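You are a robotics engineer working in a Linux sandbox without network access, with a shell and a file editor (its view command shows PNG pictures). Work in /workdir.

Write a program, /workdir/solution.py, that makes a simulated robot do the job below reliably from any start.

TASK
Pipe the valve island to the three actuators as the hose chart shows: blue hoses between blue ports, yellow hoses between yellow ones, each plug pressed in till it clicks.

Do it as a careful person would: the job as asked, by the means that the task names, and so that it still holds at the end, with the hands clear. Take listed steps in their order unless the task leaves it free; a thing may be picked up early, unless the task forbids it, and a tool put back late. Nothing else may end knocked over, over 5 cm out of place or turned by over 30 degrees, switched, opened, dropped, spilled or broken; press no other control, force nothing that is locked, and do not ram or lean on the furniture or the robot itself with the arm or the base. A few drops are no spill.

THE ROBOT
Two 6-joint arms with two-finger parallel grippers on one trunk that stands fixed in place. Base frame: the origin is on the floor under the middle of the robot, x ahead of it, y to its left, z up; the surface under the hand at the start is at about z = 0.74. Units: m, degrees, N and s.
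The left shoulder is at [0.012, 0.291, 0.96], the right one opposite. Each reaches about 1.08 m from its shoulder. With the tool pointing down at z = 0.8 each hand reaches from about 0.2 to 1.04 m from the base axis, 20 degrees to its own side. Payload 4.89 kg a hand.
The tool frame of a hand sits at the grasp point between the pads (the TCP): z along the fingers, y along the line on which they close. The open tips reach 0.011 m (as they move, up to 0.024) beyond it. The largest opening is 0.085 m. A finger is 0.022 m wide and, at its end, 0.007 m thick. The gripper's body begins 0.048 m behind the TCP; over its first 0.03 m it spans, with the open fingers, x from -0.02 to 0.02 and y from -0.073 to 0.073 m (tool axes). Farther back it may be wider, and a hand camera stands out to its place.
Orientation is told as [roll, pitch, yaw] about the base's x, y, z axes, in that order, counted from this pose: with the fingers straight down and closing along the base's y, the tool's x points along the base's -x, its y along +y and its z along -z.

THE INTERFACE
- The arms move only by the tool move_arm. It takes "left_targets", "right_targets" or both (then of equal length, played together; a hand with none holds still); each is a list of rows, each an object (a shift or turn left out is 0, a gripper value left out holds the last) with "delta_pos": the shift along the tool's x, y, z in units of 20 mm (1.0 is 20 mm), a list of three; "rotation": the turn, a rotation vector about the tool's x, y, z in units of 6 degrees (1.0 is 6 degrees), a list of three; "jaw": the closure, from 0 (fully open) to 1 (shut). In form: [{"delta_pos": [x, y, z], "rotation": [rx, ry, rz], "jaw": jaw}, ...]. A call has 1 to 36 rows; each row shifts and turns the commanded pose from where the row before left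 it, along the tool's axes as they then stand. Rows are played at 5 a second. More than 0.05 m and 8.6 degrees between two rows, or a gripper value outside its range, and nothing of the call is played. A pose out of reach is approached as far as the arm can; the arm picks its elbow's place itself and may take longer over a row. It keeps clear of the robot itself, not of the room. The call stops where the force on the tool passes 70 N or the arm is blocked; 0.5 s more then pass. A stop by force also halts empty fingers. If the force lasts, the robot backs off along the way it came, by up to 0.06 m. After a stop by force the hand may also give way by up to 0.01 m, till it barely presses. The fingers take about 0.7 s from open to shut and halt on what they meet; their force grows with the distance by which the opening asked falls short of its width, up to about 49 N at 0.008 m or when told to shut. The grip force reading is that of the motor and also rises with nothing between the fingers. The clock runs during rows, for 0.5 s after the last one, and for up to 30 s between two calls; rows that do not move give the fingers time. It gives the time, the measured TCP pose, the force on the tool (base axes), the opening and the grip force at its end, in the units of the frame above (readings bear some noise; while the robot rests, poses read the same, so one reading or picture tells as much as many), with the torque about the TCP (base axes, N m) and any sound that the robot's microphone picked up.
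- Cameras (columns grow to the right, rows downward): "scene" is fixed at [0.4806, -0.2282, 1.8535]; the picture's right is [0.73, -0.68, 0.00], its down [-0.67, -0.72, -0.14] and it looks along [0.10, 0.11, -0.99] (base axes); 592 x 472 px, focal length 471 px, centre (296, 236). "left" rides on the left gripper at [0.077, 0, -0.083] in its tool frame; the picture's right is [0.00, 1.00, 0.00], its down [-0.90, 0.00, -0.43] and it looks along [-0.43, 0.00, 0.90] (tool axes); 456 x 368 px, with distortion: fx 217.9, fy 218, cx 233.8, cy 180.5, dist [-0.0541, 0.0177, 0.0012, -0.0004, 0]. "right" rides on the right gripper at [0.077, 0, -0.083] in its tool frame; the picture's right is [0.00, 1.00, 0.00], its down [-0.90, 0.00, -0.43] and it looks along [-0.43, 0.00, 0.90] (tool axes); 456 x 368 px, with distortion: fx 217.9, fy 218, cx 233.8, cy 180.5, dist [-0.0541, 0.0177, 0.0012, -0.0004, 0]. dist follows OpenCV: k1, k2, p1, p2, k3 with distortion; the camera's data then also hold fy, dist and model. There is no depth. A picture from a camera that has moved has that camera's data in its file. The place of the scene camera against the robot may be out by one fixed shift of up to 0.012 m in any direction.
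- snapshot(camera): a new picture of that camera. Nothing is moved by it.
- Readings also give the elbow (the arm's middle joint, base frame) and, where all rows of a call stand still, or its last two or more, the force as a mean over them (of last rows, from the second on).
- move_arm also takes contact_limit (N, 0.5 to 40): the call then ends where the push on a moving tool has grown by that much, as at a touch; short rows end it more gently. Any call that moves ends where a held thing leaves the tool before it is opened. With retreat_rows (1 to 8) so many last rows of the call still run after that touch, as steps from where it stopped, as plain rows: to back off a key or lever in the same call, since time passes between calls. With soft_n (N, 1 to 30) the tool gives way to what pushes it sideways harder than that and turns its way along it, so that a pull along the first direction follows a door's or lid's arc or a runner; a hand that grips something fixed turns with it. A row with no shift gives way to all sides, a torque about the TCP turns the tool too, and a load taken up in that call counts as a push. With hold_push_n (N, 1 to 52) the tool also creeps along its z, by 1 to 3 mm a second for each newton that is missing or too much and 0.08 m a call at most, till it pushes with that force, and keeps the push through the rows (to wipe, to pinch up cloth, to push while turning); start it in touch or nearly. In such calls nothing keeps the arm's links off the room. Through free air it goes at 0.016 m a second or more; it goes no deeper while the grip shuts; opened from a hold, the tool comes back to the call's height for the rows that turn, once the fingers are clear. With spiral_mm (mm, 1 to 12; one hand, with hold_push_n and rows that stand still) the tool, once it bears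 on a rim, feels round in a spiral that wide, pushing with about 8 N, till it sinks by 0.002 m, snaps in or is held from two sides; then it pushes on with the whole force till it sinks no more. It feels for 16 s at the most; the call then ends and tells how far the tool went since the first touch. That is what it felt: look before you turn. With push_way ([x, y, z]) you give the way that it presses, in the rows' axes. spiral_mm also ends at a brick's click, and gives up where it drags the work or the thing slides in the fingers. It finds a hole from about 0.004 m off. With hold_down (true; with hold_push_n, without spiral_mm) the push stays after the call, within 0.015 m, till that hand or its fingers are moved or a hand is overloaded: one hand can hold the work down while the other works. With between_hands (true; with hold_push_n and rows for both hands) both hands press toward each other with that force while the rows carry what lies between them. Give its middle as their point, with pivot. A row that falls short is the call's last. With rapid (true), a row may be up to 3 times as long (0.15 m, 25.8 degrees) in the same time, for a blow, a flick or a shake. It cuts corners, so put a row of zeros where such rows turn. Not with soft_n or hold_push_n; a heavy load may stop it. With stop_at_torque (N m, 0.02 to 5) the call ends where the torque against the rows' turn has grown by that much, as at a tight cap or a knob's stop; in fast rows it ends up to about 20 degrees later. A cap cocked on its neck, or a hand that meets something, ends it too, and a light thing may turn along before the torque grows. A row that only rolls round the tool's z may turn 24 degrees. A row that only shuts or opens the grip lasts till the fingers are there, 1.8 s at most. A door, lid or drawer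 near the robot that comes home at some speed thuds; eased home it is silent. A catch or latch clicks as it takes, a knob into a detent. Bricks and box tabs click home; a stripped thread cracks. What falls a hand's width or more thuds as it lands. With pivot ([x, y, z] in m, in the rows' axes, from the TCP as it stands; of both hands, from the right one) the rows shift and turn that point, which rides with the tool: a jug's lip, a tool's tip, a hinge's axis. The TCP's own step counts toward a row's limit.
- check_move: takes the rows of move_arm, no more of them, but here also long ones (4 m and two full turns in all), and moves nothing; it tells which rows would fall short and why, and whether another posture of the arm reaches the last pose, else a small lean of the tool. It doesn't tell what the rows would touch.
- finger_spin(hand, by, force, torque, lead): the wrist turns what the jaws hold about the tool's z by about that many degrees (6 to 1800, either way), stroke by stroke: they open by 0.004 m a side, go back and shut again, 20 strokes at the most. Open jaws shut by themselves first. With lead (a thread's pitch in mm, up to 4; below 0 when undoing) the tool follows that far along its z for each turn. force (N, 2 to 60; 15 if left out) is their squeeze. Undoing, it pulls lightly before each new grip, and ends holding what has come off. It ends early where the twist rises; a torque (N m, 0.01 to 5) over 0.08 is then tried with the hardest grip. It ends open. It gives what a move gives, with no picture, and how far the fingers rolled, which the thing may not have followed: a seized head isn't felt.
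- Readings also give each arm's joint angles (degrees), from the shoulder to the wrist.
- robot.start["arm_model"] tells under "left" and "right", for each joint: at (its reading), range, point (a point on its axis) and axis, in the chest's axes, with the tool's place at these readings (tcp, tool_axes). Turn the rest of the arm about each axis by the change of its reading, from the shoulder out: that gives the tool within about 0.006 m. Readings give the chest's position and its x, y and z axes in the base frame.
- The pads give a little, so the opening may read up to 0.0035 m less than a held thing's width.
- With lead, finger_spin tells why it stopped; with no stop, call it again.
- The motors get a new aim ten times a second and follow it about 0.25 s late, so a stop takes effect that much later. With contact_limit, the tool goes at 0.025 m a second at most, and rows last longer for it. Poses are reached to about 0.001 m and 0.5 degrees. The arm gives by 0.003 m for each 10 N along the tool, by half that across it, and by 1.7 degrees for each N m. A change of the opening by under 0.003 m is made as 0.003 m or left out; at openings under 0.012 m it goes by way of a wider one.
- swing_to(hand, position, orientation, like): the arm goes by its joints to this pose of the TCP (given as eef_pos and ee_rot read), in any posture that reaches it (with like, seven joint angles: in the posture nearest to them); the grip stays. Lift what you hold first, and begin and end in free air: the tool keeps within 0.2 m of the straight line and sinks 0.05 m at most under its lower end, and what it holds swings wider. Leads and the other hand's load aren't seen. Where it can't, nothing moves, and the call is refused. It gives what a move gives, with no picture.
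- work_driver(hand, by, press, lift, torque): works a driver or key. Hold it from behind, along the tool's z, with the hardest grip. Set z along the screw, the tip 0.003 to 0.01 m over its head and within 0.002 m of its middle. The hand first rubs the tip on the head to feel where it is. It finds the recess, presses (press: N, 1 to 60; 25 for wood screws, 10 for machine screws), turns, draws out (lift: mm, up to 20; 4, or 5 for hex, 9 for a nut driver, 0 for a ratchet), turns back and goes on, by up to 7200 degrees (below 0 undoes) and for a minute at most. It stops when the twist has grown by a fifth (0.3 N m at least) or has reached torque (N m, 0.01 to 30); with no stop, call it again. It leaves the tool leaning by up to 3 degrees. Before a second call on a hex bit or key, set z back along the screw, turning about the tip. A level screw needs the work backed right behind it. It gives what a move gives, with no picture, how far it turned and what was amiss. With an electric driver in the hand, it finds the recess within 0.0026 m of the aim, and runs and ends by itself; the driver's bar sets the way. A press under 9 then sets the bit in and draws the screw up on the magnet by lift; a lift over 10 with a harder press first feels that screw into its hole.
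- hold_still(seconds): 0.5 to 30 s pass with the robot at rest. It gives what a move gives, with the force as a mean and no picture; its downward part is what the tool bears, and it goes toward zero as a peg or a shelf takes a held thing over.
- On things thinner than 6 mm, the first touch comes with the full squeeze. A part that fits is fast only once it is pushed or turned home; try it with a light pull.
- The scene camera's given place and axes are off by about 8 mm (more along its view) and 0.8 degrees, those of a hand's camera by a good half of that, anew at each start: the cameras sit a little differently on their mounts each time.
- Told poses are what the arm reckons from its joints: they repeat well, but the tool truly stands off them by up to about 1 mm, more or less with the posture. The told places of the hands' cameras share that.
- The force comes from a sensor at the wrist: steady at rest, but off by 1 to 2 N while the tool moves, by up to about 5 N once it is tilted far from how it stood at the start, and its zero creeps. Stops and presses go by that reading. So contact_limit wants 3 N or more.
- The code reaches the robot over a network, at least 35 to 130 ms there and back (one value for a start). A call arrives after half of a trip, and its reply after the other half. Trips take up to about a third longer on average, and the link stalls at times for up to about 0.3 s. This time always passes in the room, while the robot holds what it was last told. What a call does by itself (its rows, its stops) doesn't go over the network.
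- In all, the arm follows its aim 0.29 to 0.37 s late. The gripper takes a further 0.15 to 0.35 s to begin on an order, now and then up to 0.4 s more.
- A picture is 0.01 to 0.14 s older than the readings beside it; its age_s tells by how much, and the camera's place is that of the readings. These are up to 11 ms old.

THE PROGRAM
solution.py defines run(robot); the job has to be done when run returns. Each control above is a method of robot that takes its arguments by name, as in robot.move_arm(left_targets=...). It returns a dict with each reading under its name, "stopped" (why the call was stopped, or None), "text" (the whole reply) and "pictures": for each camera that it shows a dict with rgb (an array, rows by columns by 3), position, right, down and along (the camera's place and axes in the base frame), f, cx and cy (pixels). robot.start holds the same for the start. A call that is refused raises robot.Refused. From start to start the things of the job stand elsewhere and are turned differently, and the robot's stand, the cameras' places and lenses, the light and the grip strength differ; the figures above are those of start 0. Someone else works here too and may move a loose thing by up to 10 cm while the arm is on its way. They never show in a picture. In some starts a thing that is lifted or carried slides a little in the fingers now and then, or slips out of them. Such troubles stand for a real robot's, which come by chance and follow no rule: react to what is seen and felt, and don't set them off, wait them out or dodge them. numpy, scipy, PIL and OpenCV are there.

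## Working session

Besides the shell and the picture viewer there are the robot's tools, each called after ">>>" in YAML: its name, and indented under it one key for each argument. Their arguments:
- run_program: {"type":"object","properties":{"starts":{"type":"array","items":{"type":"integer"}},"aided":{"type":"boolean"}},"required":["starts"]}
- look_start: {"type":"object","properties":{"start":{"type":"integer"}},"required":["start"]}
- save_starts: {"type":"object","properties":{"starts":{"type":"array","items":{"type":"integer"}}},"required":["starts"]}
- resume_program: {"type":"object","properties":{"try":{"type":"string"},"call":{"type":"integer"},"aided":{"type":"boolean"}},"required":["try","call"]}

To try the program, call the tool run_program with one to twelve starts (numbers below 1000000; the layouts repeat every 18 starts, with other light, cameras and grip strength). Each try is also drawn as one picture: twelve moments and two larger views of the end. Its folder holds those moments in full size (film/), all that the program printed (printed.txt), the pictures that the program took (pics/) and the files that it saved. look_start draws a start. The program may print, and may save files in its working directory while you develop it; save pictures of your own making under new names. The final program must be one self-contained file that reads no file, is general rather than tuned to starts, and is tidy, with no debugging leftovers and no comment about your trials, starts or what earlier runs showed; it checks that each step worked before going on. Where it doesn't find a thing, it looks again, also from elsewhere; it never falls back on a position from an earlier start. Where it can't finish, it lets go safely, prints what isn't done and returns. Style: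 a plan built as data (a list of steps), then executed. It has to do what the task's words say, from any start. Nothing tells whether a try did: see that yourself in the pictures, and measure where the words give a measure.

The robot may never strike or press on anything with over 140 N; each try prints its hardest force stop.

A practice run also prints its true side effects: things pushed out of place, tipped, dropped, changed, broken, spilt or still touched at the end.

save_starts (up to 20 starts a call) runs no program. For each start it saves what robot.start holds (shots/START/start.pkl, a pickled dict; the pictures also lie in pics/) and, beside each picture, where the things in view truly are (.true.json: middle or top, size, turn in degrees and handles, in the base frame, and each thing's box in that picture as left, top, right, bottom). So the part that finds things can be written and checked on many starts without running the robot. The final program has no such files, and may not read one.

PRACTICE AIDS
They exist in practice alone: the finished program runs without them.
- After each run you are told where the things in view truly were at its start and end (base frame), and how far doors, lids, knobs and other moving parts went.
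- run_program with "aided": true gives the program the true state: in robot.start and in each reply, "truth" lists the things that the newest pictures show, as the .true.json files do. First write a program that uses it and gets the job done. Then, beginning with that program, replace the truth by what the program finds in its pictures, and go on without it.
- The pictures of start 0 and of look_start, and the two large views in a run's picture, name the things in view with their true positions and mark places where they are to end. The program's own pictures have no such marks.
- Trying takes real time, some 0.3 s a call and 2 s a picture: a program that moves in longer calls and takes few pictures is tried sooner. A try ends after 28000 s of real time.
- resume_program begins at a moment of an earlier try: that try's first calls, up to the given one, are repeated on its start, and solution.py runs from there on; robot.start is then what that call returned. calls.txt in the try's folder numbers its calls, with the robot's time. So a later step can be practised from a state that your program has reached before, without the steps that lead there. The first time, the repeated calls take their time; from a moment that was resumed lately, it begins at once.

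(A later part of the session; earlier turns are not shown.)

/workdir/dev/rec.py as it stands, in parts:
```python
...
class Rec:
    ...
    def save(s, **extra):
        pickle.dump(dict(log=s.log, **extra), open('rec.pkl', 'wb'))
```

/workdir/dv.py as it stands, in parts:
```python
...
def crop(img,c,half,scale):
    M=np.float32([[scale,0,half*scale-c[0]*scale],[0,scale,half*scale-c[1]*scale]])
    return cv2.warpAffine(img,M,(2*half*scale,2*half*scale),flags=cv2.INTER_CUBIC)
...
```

View /workdir/v/ends.png

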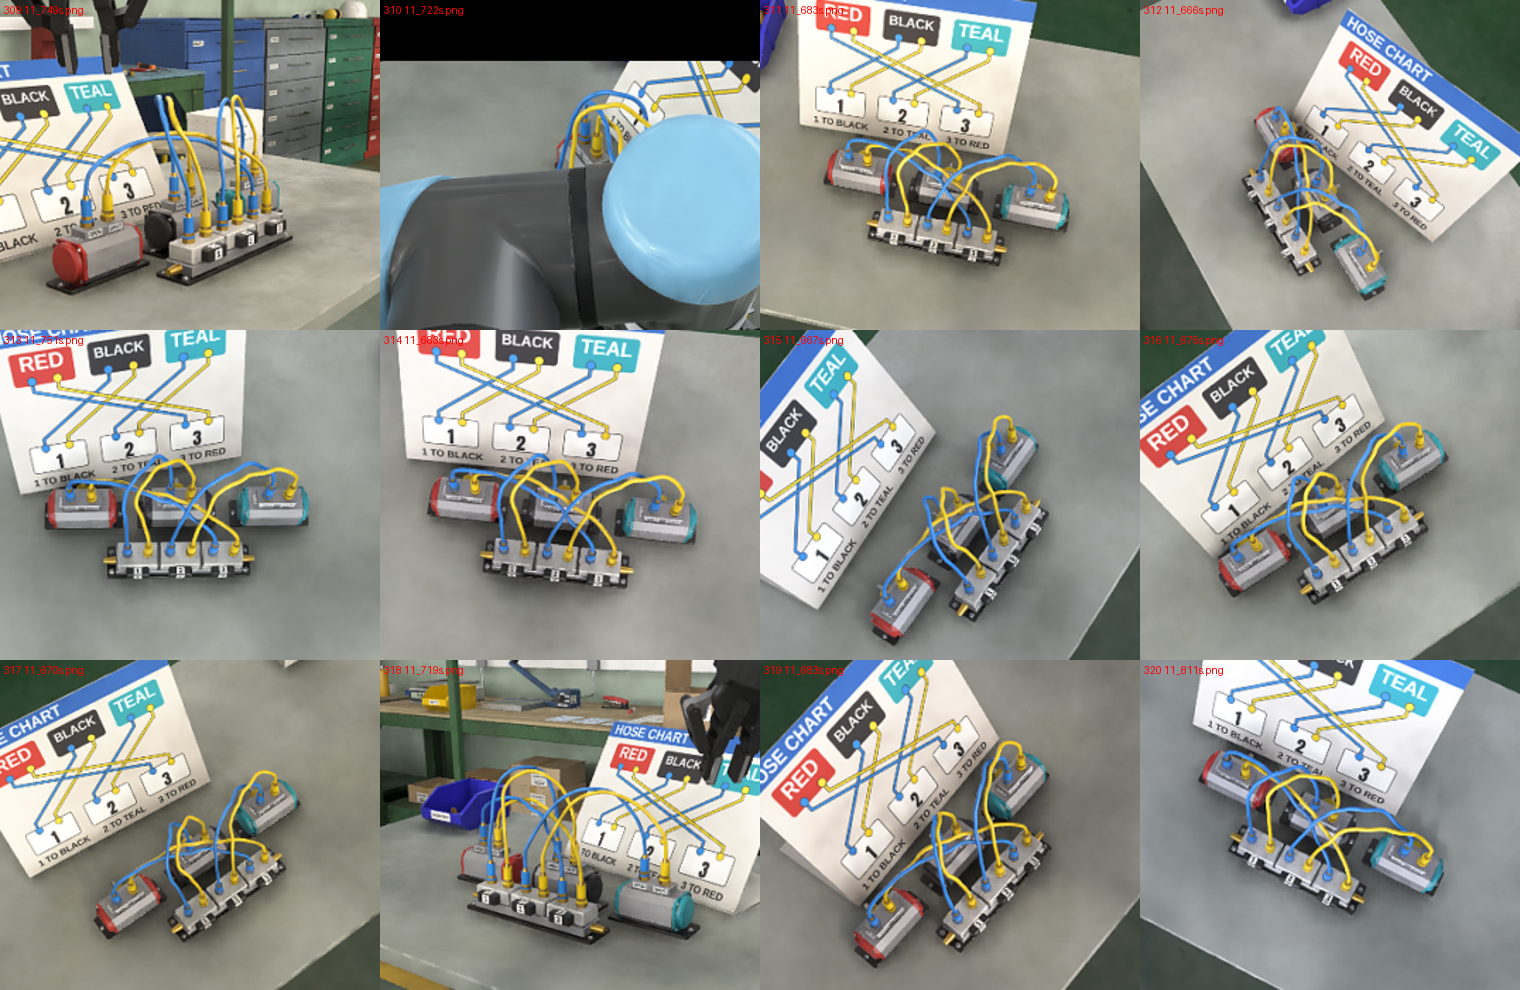

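View /workdir/runs/035_start320/film.png

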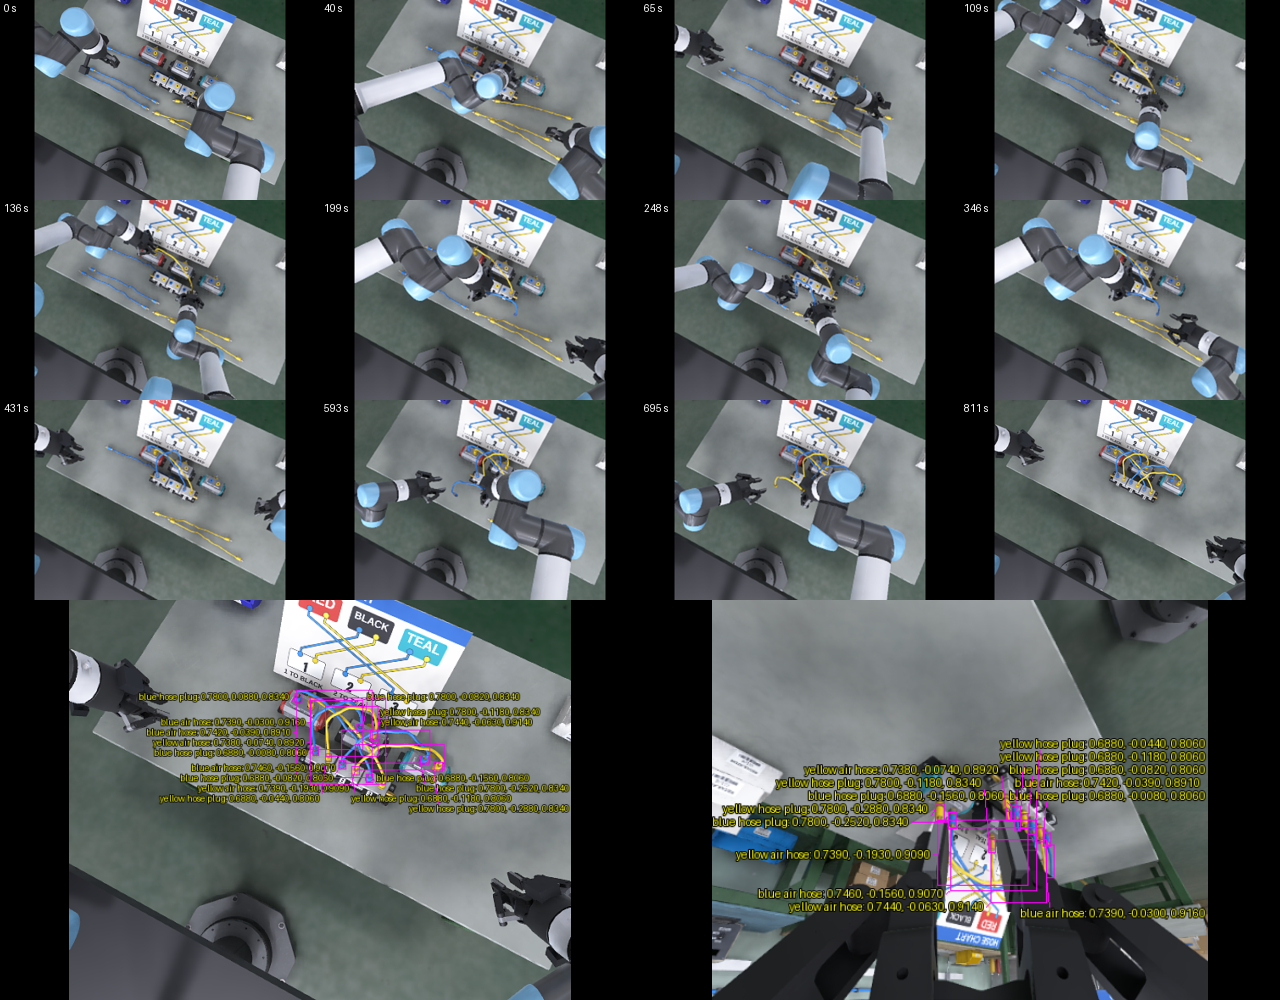

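View /workdir/runs/035_start310/film.png

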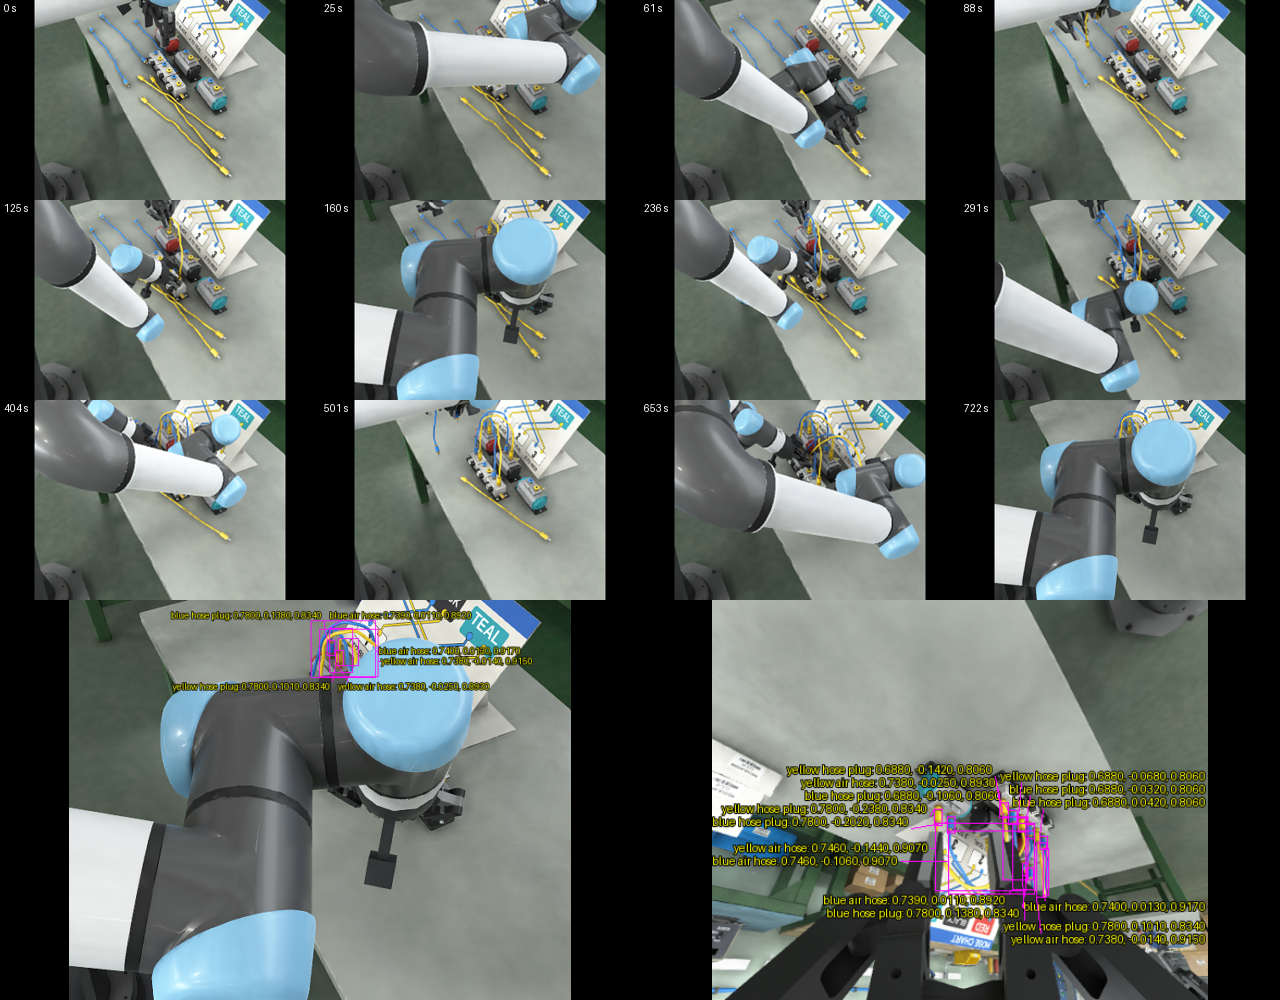

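>>> run_program:
  starts: [321,322,323,324,325,326,339,341,345,349]

```text
start 321: the program ran to its end; ended at 771 s after 552 calls; force stops 0; side effects: none; picture: runs/036_start321/film.png
truly, at the start (base frame, m): blue air hose middle [0.72, 0.241, 0.744]; blue hose plug middle [0.682, 0.057, 0.747], turned 168.0 degrees; blue hose plug middle [0.733, 0.427, 0.747], turned -2.0 degrees; blue air hose middle [0.732, 0.166, 0.747]; blue hose plug middle [0.718, -0.019, 0.747], turned 170.0 degrees; blue hose plug middle [0.698, 0.348, 0.747], turned 19.0 degrees; blue air hose middle [0.881, 0.237, 0.744]; blue hose plug middle [0.883, 0.049, 0.747], turned -178.0 degrees; blue hose plug middle [0.869, 0.425, 0.747], turned 2.0 degrees; yellow air hose middle [0.676, -0.316, 0.744]; yellow hose plug middle [0.664, -0.129, 0.747], turned 2.0 degrees; yellow hose plug middle [0.679, -0.505, 0.747], turned -178.0 degrees; yellow air hose middle [0.8, -0.203, 0.747]; yellow hose plug middle [0.766, -0.018, 0.747], turned -75.0 degrees; yellow hose plug middle [0.816, -0.39, 0.747], turned -174.0 degrees; yellow air hose middle [0.874, -0.299, 0.744]
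truly, at the end (base frame, m): blue air hose middle [0.89, 0.017, 0.916]; blue hose plug middle [0.93, -0.032, 0.834], turned -132.0 degrees; blue hose plug middle [0.838, 0.042, 0.806], turned 109.0 degrees; blue air hose middle [0.893, -0.111, 0.909]; blue hose plug middle [0.93, -0.202, 0.834], turned -132.0 degrees; blue hose plug middle [0.838, -0.032, 0.806], turned 79.0 degrees; blue air hose middle [0.89, 0.011, 0.892]; blue hose plug middle [0.838, -0.106, 0.806], turned 160.0 degrees; blue hose plug middle [0.93, 0.137, 0.834], turned 30.0 degrees; yellow air hose middle [0.884, -0.015, 0.916]; yellow hose plug middle [0.838, 0.006, 0.806], turned 80.0 degrees; yellow air hose middle [0.887, -0.143, 0.908]; yellow hose plug middle [0.838, -0.068, 0.806], turned 139.0 degrees; yellow hose plug middle [0.93, -0.238, 0.834], turned 159.0 degrees; yellow air hose middle [0.889, -0.025, 0.892]; yellow hose plug middle [0.93, 0.101, 0.834], turned 11.0 degrees
blue hose of valve 3: a move was stopped: stopped in row 4 (right hand): the held thing left the tool; the commanded pose is now the measured one
blue hose of valve 2: a move was stopped: stopped in row 7 (right hand): the held thing left the tool; the commanded pose is now the measured one
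done: all plugs were heard to snap home

start 322: the program ran to its end; ended at 720 s after 519 calls; force stops 0; side effects: none; picture: runs/036_start322/film.png
truly, at the start (base frame, m): blue air hose middle [0.535, 0.112, 0.744]; blue hose plug middle [0.526, -0.076, 0.747], turned 179.0 degrees; blue hose plug middle [0.535, 0.3, 0.747], turned -1.0 degrees; blue air hose middle [0.618, 0.198, 0.744]; blue hose plug middle [0.592, 0.011, 0.747], turned 174.0 degrees; blue hose plug middle [0.635, 0.385, 0.747], turned -6.0 degrees; blue air hose middle [0.706, 0.114, 0.744]; blue hose plug middle [0.739, -0.071, 0.747], turned -169.0 degrees; blue hose plug middle [0.665, 0.298, 0.747], turned 11.0 degrees; yellow air hose middle [0.529, -0.344, 0.744]; yellow hose plug middle [0.51, -0.157, 0.747], turned 4.0 degrees; yellow hose plug middle [0.538, -0.532, 0.747], turned -176.0 degrees; yellow air hose middle [0.619, -0.263, 0.744]; yellow hose plug middle [0.582, -0.079, 0.747], turned 10.0 degrees; yellow hose plug middle [0.648, -0.449, 0.747], turned -170.0 degrees; yellow air hose middle [0.609, -0.351, 0.745]
truly, at the end (base frame, m): blue air hose middle [0.741, -0.033, 0.916]; blue hose plug middle [0.78, -0.082, 0.834], turned -132.0 degrees; blue hose plug middle [0.688, -0.008, 0.806], turned 109.0 degrees; blue air hose middle [0.738, -0.039, 0.893]; blue hose plug middle [0.688, -0.156, 0.806], turned 159.0 degrees; blue air hose middle [0.746, -0.156, 0.907]; blue hose plug middle [0.78, -0.252, 0.834], turned -132.0 degrees; blue hose plug middle [0.688, -0.082, 0.806], turned 79.0 degrees; yellow air hose middle [0.741, -0.192, 0.909]; yellow hose plug middle [0.688, -0.118, 0.806], turned 80.0 degrees; yellow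 hose plug middle [0.78, -0.288, 0.834], turned -162.0 degrees; yellow air hose middle [0.74, -0.076, 0.892]; yellow hose plug middle [0.78, 0.051, 0.834], turned 12.0 degrees; yellow hose plug middle [0.688, -0.192, 0.806], turned 135.0 degrees; yellow air hose middle [0.739, -0.063, 0.915]; yellow hose plug middle [0.688, -0.044, 0.806], turned 80.0 degrees
blue hose of valve 2: a plug sits badly in the fingers
done: all plugs were heard to snap home

start 323: the program ran to its end; ended at 718 s after 542 calls; force stops 0; side effects: none; picture: runs/036_start323/film.png
truly, at the start (base frame, m): blue air hose middle [0.62, 0.102, 0.744]; blue hose plug middle [0.62, -0.086, 0.747], turned -179.0 degrees; blue hose plug middle [0.611, 0.29, 0.747], turned 1.0 degrees; blue air hose middle [0.652, 0.164, 0.744]; blue hose plug middle [0.663, -0.024, 0.747], turned -175.0 degrees; blue hose plug middle [0.632, 0.351, 0.747], turned 5.0 degrees; blue air hose middle [0.727, 0.182, 0.744]; blue hose plug middle [0.723, -0.006, 0.747], turned -180.0 degrees; blue hose plug middle [0.722, 0.37, 0.747], turned 0.0 degrees; yellow air hose middle [0.627, -0.368, 0.744]; yellow hose plug middle [0.608, -0.181, 0.747], turned 4.0 degrees; yellow hose plug middle [0.637, -0.556, 0.747], turned -176.0 degrees; yellow air hose middle [0.7, -0.254, 0.744]; yellow hose plug middle [0.728, -0.068, 0.747], turned -10.0 degrees; yellow hose plug middle [0.663, -0.438, 0.747], turned 170.0 degrees; yellow air hose middle [0.776, -0.318, 0.745]
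truly, at the end (base frame, m): blue air hose middle [0.842, -0.161, 0.909]; blue hose plug middle [0.88, -0.252, 0.834], turned -132.0 degrees; blue hose plug middle [0.788, -0.082, 0.806], turned 84.0 degrees; blue air hose middle [0.84, -0.034, 0.917]; blue hose plug middle [0.88, -0.082, 0.834], turned -132.0 degrees; blue hose plug middle [0.788, -0.008, 0.806], turned 99.0 degrees; blue air hose middle [0.839, -0.039, 0.892]; blue hose plug middle [0.788, -0.156, 0.806], turned 161.0 degrees; blue hose plug middle [0.88, 0.088, 0.834], turned 15.0 degrees; yellow air hose middle [0.837, -0.064, 0.915]; yellow hose plug middle [0.788, -0.044, 0.806], turned 79.0 degrees; yellow hose plug middle [0.88, -0.118, 0.834], turned -150.0 degrees; yellow air hose middle [0.839, -0.076, 0.893]; yellow hose plug middle [0.88, 0.051, 0.834], turned 11.0 degrees; yellow hose plug middle [0.788, -0.192, 0.806], turned 149.0 degrees; yellow air hose middle [0.845, -0.192, 0.908]
blue hose of valve 3: a move was stopped: stopped in row 5 (left hand): the held thing left the tool; the commanded pose is now the measured one
done: all plugs were heard to snap home

start 324: the program ran to its end; ended at 660 s after 473 calls; force stops 0; side effects: none; picture: runs/036_start324/film.png
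truly, at the start (base frame, m): blue air hose middle [0.522, 0.093, 0.744]; blue hose plug middle [0.518, -0.095, 0.747], turned -180.0 degrees; blue hose plug middle [0.517, 0.281, 0.747], turned 0.0 degrees; blue air hose middle [0.564, 0.089, 0.744]; blue hose plug middle [0.562, -0.099, 0.747], turned -179.0 degrees; blue hose plug middle [0.557, 0.277, 0.747], turned 1.0 degrees; blue air hose middle [0.657, 0.063, 0.744]; blue hose plug middle [0.639, -0.124, 0.747], turned 176.0 degrees; blue hose plug middle [0.665, 0.251, 0.747], turned -4.0 degrees; yellow air hose middle [0.511, -0.395, 0.744]; yellow hose plug middle [0.507, -0.207, 0.747], turned 0.0 degrees; yellow hose plug middle [0.505, -0.583, 0.747], turned 180.0 degrees; yellow air hose middle [0.563, -0.422, 0.744]; yellow hose plug middle [0.555, -0.235, 0.747], turned 1.0 degrees; yellow hose plug middle [0.562, -0.611, 0.747], turned -179.0 degrees; yellow air hose middle [0.63, -0.397, 0.744]
truly, at the end (base frame, m): blue air hose middle [0.743, -0.206, 0.908]; blue hose plug middle [0.78, -0.302, 0.834], turned -133.0 degrees; blue hose plug middle [0.688, -0.132, 0.806], turned 138.0 degrees; blue air hose middle [0.739, -0.087, 0.917]; blue hose plug middle [0.78, -0.132, 0.834], turned -131.0 degrees; blue hose plug middle [0.688, -0.058, 0.806], turned 82.0 degrees; blue air hose middle [0.74, -0.089, 0.892]; blue hose plug middle [0.688, -0.206, 0.806], turned 160.0 degrees; blue hose plug middle [0.78, 0.038, 0.834], turned 44.0 degrees; yellow air hose middle [0.746, -0.242, 0.907]; yellow hose plug middle [0.688, -0.168, 0.806], turned 80.0 degrees; yellow hose plug middle [0.78, -0.338, 0.834], turned -175.0 degrees; yellow air hose middle [0.74, -0.113, 0.915]; yellow hose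 plug middle [0.688, -0.094, 0.806], turned 81.0 degrees; yellow hose plug middle [0.78, -0.168, 0.834], turned -163.0 degrees; yellow air hose middle [0.739, -0.125, 0.893]
yellow hose of valve 2: a move was stopped: stopped in row 6 (right hand): the held thing left the tool; the commanded pose is now the measured one
done: all plugs were heard to snap home

start 325: the program ran to its end; ended at 774 s after 535 calls; force stops 0; side effects: none; picture: runs/036_start325/film.png
truly, at the start (base frame, m): blue air hose middle [0.525, 0.176, 0.744]; blue hose plug middle [0.53, -0.012, 0.747], turned -177.0 degrees; blue hose plug middle [0.51, 0.364, 0.747], turned 3.0 degrees; blue air hose middle [0.573, 0.114, 0.744]; blue hose plug middle [0.576, -0.074, 0.747], turned -178.0 degrees; blue hose plug middle [0.561, 0.302, 0.747], turned 2.0 degrees; blue air hose middle [0.717, 0.142, 0.744]; blue hose plug middle [0.736, -0.045, 0.747], turned -173.0 degrees; blue hose plug middle [0.689, 0.328, 0.747], turned 7.0 degrees; yellow air hose middle [0.532, -0.313, 0.744]; yellow hose plug middle [0.519, -0.125, 0.747], turned 2.0 degrees; yellow hose plug middle [0.535, -0.501, 0.747], turned -178.0 degrees; yellow air hose middle [0.58, -0.334, 0.744]; yellow hose plug middle [0.576, -0.146, 0.747], turned 0.0 degrees; yellow hose plug middle [0.576, -0.522, 0.747], turned 180.0 degrees; yellow air hose middle [0.638, -0.275, 0.744]
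truly, at the end (base frame, m): blue air hose middle [0.745, -0.152, 0.906]; blue hose plug middle [0.78, -0.252, 0.834], turned -132.0 degrees; blue hose plug middle [0.688, -0.082, 0.806], turned 139.0 degrees; blue air hose middle [0.741, -0.027, 0.915]; blue hose plug middle [0.78, -0.082, 0.834], turned -132.0 degrees; blue hose plug middle [0.688, -0.008, 0.806], turned 111.0 degrees; blue air hose middle [0.739, -0.039, 0.893]; blue hose plug middle [0.688, -0.156, 0.806], turned 160.0 degrees; blue hose plug middle [0.78, 0.087, 0.834], turned 16.0 degrees; yellow air hose middle [0.744, -0.193, 0.908]; yellow hose plug middle [0.688, -0.118, 0.806], turned 80.0 degrees; yellow hose plug middle [0.78, -0.288, 0.834], turned 168.0 degrees; yellow air hose middle [0.739, -0.063, 0.915]; yellow hose plug middle [0.688, -0.044, 0.806], turned 79.0 degrees; yellow hose plug middle [0.78, -0.118, 0.834], turned -156.0 degrees; yellow air hose middle [0.74, -0.076, 0.892]
blue hose of valve 1: a move was stopped: stopped in row 6 (left hand): the held thing left the tool; the commanded pose is now the measured one
blue hose of valve 2: a move was stopped: stopped in row 16 (left hand): the held thing left the tool; the commanded pose is now the measured one
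done: all plugs were heard to snap home

start 326: the program ran to its end; ended at 639 s after 448 calls; force stops 0; side effects: none; picture: runs/036_start326/film.png
truly, at the start (base frame, m): blue air hose middle [0.529, 0.181, 0.744]; blue hose plug middle [0.538, -0.007, 0.747], turned -176.0 degrees; blue hose plug middle [0.511, 0.368, 0.747], turned 4.0 degrees; blue air hose middle [0.57, 0.111, 0.744]; blue hose plug middle [0.569, -0.077, 0.747], turned -179.0 degrees; blue hose plug middle [0.561, 0.299, 0.747], turned 1.0 degrees; blue air hose middle [0.599, 0.174, 0.744]; blue hose plug middle [0.616, -0.013, 0.747], turned -173.0 degrees; blue hose plug middle [0.573, 0.36, 0.747], turned 7.0 degrees; yellow air hose middle [0.518, -0.353, 0.744]; yellow hose plug middle [0.517, -0.165, 0.747], turned -1.0 degrees; yellow hose plug middle [0.51, -0.541, 0.747], turned 179.0 degrees; yellow air hose middle [0.57, -0.334, 0.744]; yellow hose plug middle [0.556, -0.146, 0.747], turned 3.0 degrees; yellow hose plug middle [0.575, -0.522, 0.747], turned -177.0 degrees; yellow air hose middle [0.627, -0.375, 0.744]
truly, at the end (base frame, m): blue air hose middle [0.743, -0.159, 0.908]; blue hose plug middle [0.78, -0.252, 0.834], turned -133.0 degrees; blue hose plug middle [0.688, -0.082, 0.806], turned 99.0 degrees; blue air hose middle [0.741, -0.034, 0.917]; blue hose plug middle [0.78, -0.082, 0.834], turned -132.0 degrees; blue hose plug middle [0.688, -0.008, 0.806], turned 102.0 degrees; blue air hose middle [0.741, -0.039, 0.892]; blue hose plug middle [0.688, -0.156, 0.806], turned 159.0 degrees; blue hose plug middle [0.78, 0.088, 0.834], turned 69.0 degrees; yellow air hose middle [0.744, -0.193, 0.908]; yellow hose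 plug middle [0.688, -0.118, 0.806], turned 80.0 degrees; yellow hose plug middle [0.78, -0.288, 0.834], turned 170.0 degrees; yellow air hose middle [0.739, -0.063, 0.915]; yellow hose plug middle [0.688, -0.044, 0.806], turned 79.0 degrees; yellow air hose middle [0.74, -0.076, 0.892]; yellow hose plug middle [0.78, 0.051, 0.834], turned 13.0 degrees
done: all plugs were heard to snap home

start 339: the program ran to its end; ended at 855 s after 645 calls; force stops 0; side effects: none; picture: runs/036_start339/film.png
truly, at the start (base frame, m): blue air hose middle [0.72, 0.241, 0.744]; blue hose plug middle [0.682, 0.057, 0.747], turned 168.0 degrees; blue hose plug middle [0.733, 0.427, 0.747], turned -2.0 degrees; blue air hose middle [0.732, 0.166, 0.747]; blue hose plug middle [0.718, -0.019, 0.747], turned 170.0 degrees; blue hose plug middle [0.698, 0.348, 0.747], turned 19.0 degrees; blue air hose middle [0.881, 0.237, 0.744]; blue hose plug middle [0.883, 0.049, 0.747], turned -178.0 degrees; blue hose plug middle [0.869, 0.425, 0.747], turned 2.0 degrees; yellow air hose middle [0.676, -0.316, 0.744]; yellow hose plug middle [0.664, -0.129, 0.747], turned 2.0 degrees; yellow hose plug middle [0.679, -0.505, 0.747], turned -178.0 degrees; yellow air hose middle [0.8, -0.203, 0.747]; yellow hose plug middle [0.766, -0.018, 0.747], turned -75.0 degrees; yellow hose plug middle [0.816, -0.39, 0.747], turned -174.0 degrees; yellow air hose middle [0.874, -0.299, 0.744]
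truly, at the end (base frame, m): blue air hose middle [0.89, 0.014, 0.917]; blue hose plug middle [0.93, -0.032, 0.834], turned -132.0 degrees; blue hose plug middle [0.838, 0.042, 0.806], turned 84.0 degrees; blue air hose middle [0.893, -0.11, 0.909]; blue hose plug middle [0.93, -0.202, 0.834], turned -132.0 degrees; blue hose plug middle [0.838, -0.032, 0.806], turned 81.0 degrees; blue air hose middle [0.891, 0.011, 0.892]; blue hose plug middle [0.838, -0.106, 0.806], turned 159.0 degrees; blue hose plug middle [0.93, 0.137, 0.834], turned 57.0 degrees; yellow air hose middle [0.894, -0.141, 0.907]; yellow hose plug middle [0.93, -0.238, 0.834], turned -151.0 degrees; yellow hose plug middle [0.838, -0.069, 0.806], turned 20.0 degrees; yellow air hose middle [0.889, -0.014, 0.914]; yellow hose plug middle [0.838, 0.006, 0.806], turned 140.0 degrees; yellow hose plug middle [0.93, -0.068, 0.834], turned 112.0 degrees; yellow air hose middle [0.89, -0.026, 0.893]
yellow hose of valve 1: a plug has slid in the fingers
yellow hose of valve 1: a plug has slid in the fingers
yellow hose of valve 1: a plug has slid in the fingers
yellow hose of valve 1: a plug has slid in the fingers
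yellow hose of valve 2: a plug has slid in the fingers
yellow hose of valve 2: a plug has slid in the fingers
done: all plugs were heard to snap home

start 341: the program ran to its end; ended at 766 s after 509 calls; force stops 0; side effects: none; picture: runs/036_start341/film.png
truly, at the start (base frame, m): blue air hose middle [0.62, 0.103, 0.744]; blue hose plug middle [0.62, -0.085, 0.747], turned -179.0 degrees; blue hose plug middle [0.611, 0.29, 0.747], turned 1.0 degrees; blue air hose middle [0.652, 0.164, 0.744]; blue hose plug middle [0.663, -0.024, 0.747], turned -175.0 degrees; blue hose plug middle [0.631, 0.351, 0.747], turned 5.0 degrees; blue air hose middle [0.727, 0.183, 0.744]; blue hose plug middle [0.723, -0.005, 0.747], turned -180.0 degrees; blue hose plug middle [0.721, 0.371, 0.747], turned 0.0 degrees; yellow air hose middle [0.627, -0.368, 0.744]; yellow hose plug middle [0.608, -0.181, 0.747], turned 4.0 degrees; yellow hose plug middle [0.637, -0.556, 0.747], turned -176.0 degrees; yellow air hose middle [0.7, -0.253, 0.744]; yellow hose plug middle [0.728, -0.067, 0.747], turned -10.0 degrees; yellow hose plug middle [0.663, -0.438, 0.747], turned 170.0 degrees; yellow air hose middle [0.777, -0.318, 0.745]
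truly, at the end (base frame, m): blue air hose middle [0.843, -0.16, 0.909]; blue hose plug middle [0.88, -0.252, 0.834], turned -133.0 degrees; blue hose plug middle [0.788, -0.082, 0.806], turned 80.0 degrees; blue air hose middle [0.84, -0.036, 0.917]; blue hose plug middle [0.88, -0.082, 0.834], turned -132.0 degrees; blue hose plug middle [0.788, -0.008, 0.806], turned 80.0 degrees; blue air hose middle [0.84, -0.039, 0.892]; blue hose plug middle [0.788, -0.156, 0.806], turned 159.0 degrees; blue hose plug middle [0.88, 0.088, 0.834], turned 40.0 degrees; yellow air hose middle [0.838, -0.063, 0.915]; yellow hose plug middle [0.788, -0.044, 0.806], turned 79.0 degrees; yellow hose plug middle [0.88, -0.118, 0.834], turned -151.0 degrees; yellow air hose middle [0.838, -0.075, 0.893]; yellow hose plug middle [0.88, 0.052, 0.834], turned 11.0 degrees; yellow hose plug middle [0.788, -0.192, 0.806], turned 162.0 degrees; yellow air hose middle [0.841, -0.191, 0.908]
done: all plugs were heard to snap home

start 345: the program ran to its end; ended at 735 s after 536 calls; force stops 0; side effects: none; picture: runs/036_start345/film.png
truly, at the start (base frame, m): blue air hose middle [0.578, 0.11, 0.744]; blue hose plug middle [0.581, -0.079, 0.747], turned -178.0 degrees; blue hose plug middle [0.565, 0.297, 0.747], turned 2.0 degrees; blue air hose middle [0.625, 0.063, 0.744]; blue hose plug middle [0.62, -0.125, 0.747], turned 180.0 degrees; blue hose plug middle [0.621, 0.251, 0.747], turned 0.0 degrees; blue air hose middle [0.755, 0.066, 0.747]; blue hose plug middle [0.776, -0.121, 0.747], turned 2.0 degrees; blue hose plug middle [0.735, 0.253, 0.747], turned 165.0 degrees; yellow air hose middle [0.579, -0.348, 0.744]; yellow hose plug middle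 [0.575, -0.16, 0.747], turned 0.0 degrees; yellow hose plug middle [0.573, -0.536, 0.747], turned 180.0 degrees; yellow air hose middle [0.644, -0.308, 0.744]; yellow hose plug middle [0.665, -0.121, 0.747], turned -8.0 degrees; yellow hose plug middle [0.613, -0.494, 0.747], turned 172.0 degrees; yellow air hose middle [0.775, -0.264, 0.747]
truly, at the end (base frame, m): blue air hose middle [0.79, -0.084, 0.917]; blue hose plug middle [0.83, -0.132, 0.834], turned -132.0 degrees; blue hose plug middle [0.738, -0.058, 0.806], turned 100.0 degrees; blue air hose middle [0.791, -0.088, 0.892]; blue hose plug middle [0.738, -0.206, 0.806], turned 160.0 degrees; blue hose plug middle [0.83, 0.038, 0.834], turned 66.0 degrees; blue air hose middle [0.787, -0.209, 0.909]; blue hose plug middle [0.83, -0.302, 0.834], turned -14.0 degrees; blue hose plug middle [0.738, -0.132, 0.806], turned 20.0 degrees; yellow air hose middle [0.794, -0.112, 0.914]; yellow hose plug middle [0.738, -0.094, 0.806], turned 79.0 degrees; yellow hose plug middle [0.83, -0.168, 0.834], turned 172.0 degrees; yellow air hose middle [0.79, -0.125, 0.893]; yellow hose plug middle [0.83, 0.002, 0.834], turned 12.0 degrees; yellow hose plug middle [0.738, -0.242, 0.806], turned 150.0 degrees; yellow air hose middle [0.792, -0.246, 0.908]
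blue hose of valve 2: a plug sits badly in the fingers
yellow hose of valve 2: a plug sits badly in the fingers
done: all plugs were heard to snap home

start 349: the program ran to its end; ended at 723 s after 508 calls; force stops 0; side effects: none; picture: runs/036_start349/film.png
truly, at the start (base frame, m): blue air hose middle [0.535, 0.112, 0.744]; blue hose plug middle [0.525, -0.076, 0.747], turned 179.0 degrees; blue hose plug middle [0.534, 0.3, 0.747], turned -1.0 degrees; blue air hose middle [0.625, 0.107, 0.744]; blue hose plug middle [0.573, -0.074, 0.747], turned 165.0 degrees; blue hose plug middle [0.668, 0.29, 0.747], turned -15.0 degrees; blue air hose middle [0.662, 0.188, 0.744]; blue hose plug middle [0.612, 0.006, 0.747], turned 165.0 degrees; blue hose plug middle [0.701, 0.372, 0.747], turned -14.0 degrees; yellow air hose middle [0.611, -0.361, 0.745]; yellow hose plug middle [0.566, -0.179, 0.747], turned -169.0 degrees; yellow hose plug middle [0.681, -0.535, 0.748], turned 22.0 degrees; yellow air hose middle [0.592, -0.325, 0.747]; yellow hose plug middle [0.579, -0.138, 0.747], turned 6.0 degrees; yellow hose plug middle [0.573, -0.511, 0.747], turned 172.0 degrees; yellow air hose middle [0.626, -0.296, 0.746]
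truly, at the end (base frame, m): blue air hose middle [0.742, -0.16, 0.909]; blue hose plug middle [0.78, -0.252, 0.834], turned -132.0 degrees; blue hose plug middle [0.688, -0.082, 0.806], turned 83.0 degrees; blue air hose middle [0.74, -0.035, 0.917]; blue hose plug middle [0.78, -0.082, 0.834], turned -132.0 degrees; blue hose plug middle [0.688, -0.008, 0.806], turned 92.0 degrees; blue air hose middle [0.738, -0.039, 0.893]; blue hose plug middle [0.688, -0.156, 0.806], turned 159.0 degrees; blue hose plug middle [0.78, 0.087, 0.834], turned 47.0 degrees; yellow air hose middle [0.735, -0.074, 0.891]; yellow hose plug middle [0.78, 0.051, 0.834], turned -167.0 degrees; yellow hose plug middle [0.688, -0.192, 0.806], turned -76.0 degrees; yellow air hose middle [0.741, -0.061, 0.914]; yellow hose plug middle [0.688, -0.044, 0.806], turned 80.0 degrees; yellow hose plug middle [0.78, -0.118, 0.834], turned -164.0 degrees; yellow air hose middle [0.74, -0.193, 0.909]
yellow hose of valve 1: the plug was not caught
done: all plugs were heard to snap home
```

```bash
cd /workdir; cmp solution.py runs/036_start349/solution.py && echo same; python3 - <<'EOF'
from PIL import Image, ImageDraw
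import glob, numpy as np
M=Image.new('RGB',(4*380,3*330))
for i,s in enumerate([321,322,323,324,325,326,339,341,345,349]):
    f=sorted(glob.glob(f'runs/036_start{s}/film/*.png'))[-1]
    im=Image.open(f).convert('RGB'); a=np.array(im).astype(int)
    m=(a[...,0]>170)&(a[...,1]>140)&(a[...,2]<70)
    m[:int(.18*len(a))]=0; m[:,:int(.25*a.shape[1])]=0; m[:,int(.75*a.shape[1]):]=0
    ys,xs=np.nonzero(m); cx,cy=(np.median(xs),np.median(ys)) if len(xs) else (296,236); w=a.shape[1]*0.21; h=w*330/380
    c=im.crop((int(cx-w),int(cy-h),int(cx+w),int(cy+h))).resize((380,330),Image.BICUBIC)
    ImageDraw.Draw(c).text((4,4),f'{s}',fill=(255,0,0))
    M.paste(c,((i%4)*380,(i//4)*330))
M.save('v/ends2.png')
EOF
cat runs/035_start3*/printed.txt runs/036_start3*/printed.txt | sed 's/^[a-z]* hose of valve .: //; s/stopped in row.*hand)//' | cut -c1-70 | sort | uniq -c; grep -il "thud" runs/03[56]_*/calls.txt runs/03[56]_*/printed.txt
```

```text
same
      7 a move was stopped: : the held thing left the tool; the commanded pose
      6 a plug has slid in the fingers
      1 a plug has slid out of the fingers
     11 a plug sits badly in the fingers
     22 done: all plugs were heard to snap home
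      2 the plug was not caught
```

View /workdir/v/ends2.png

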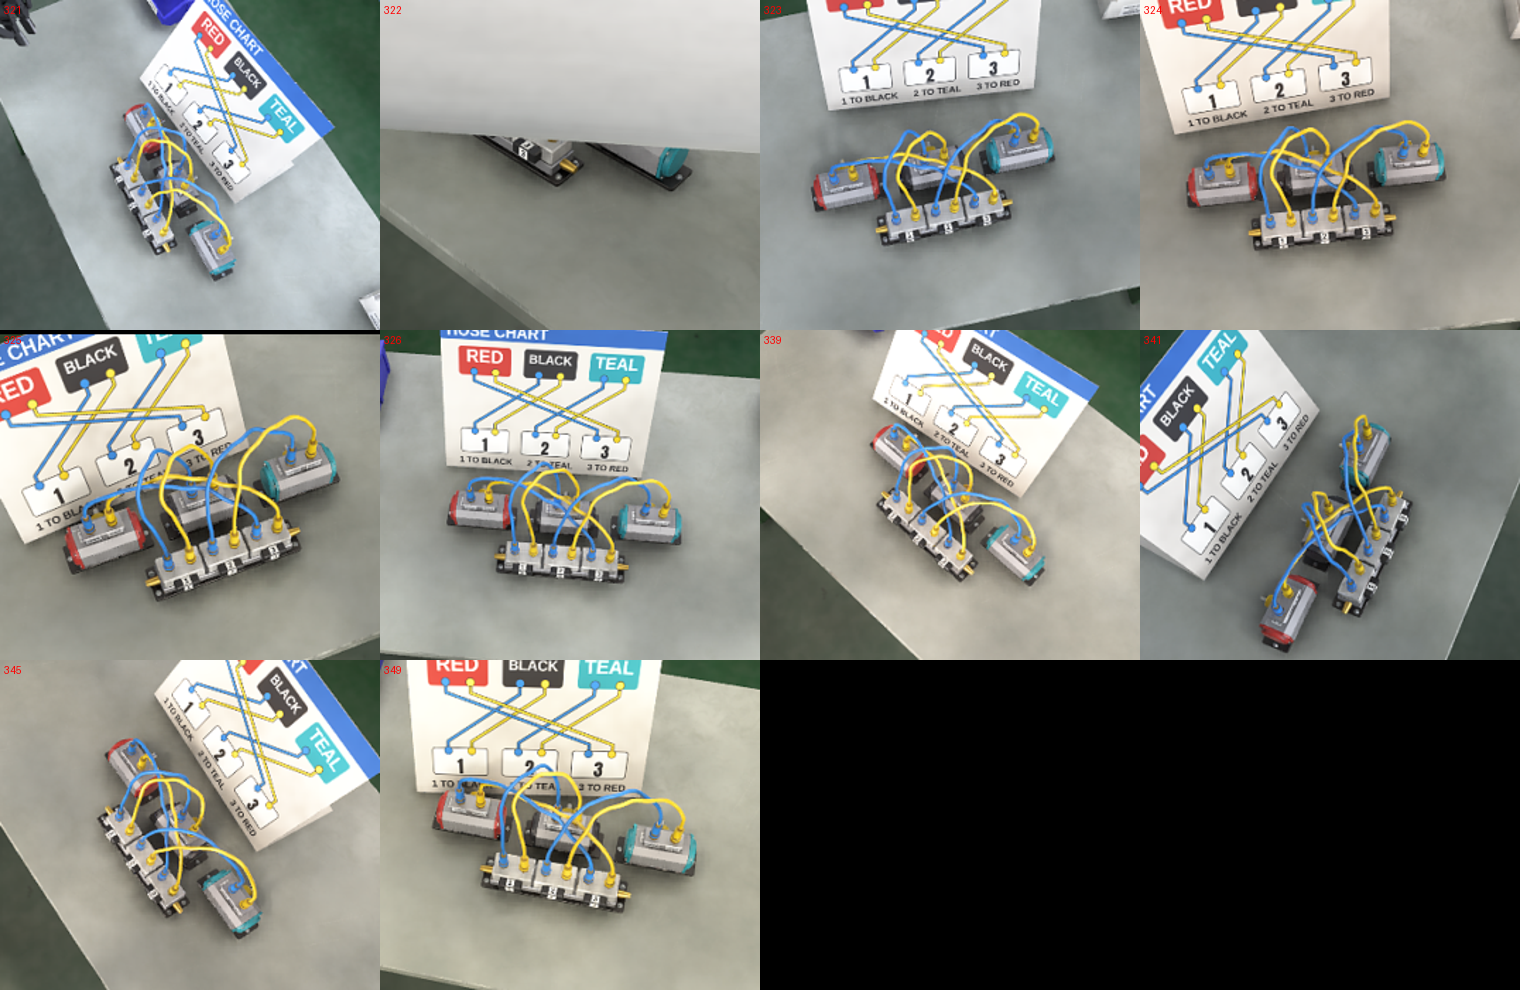

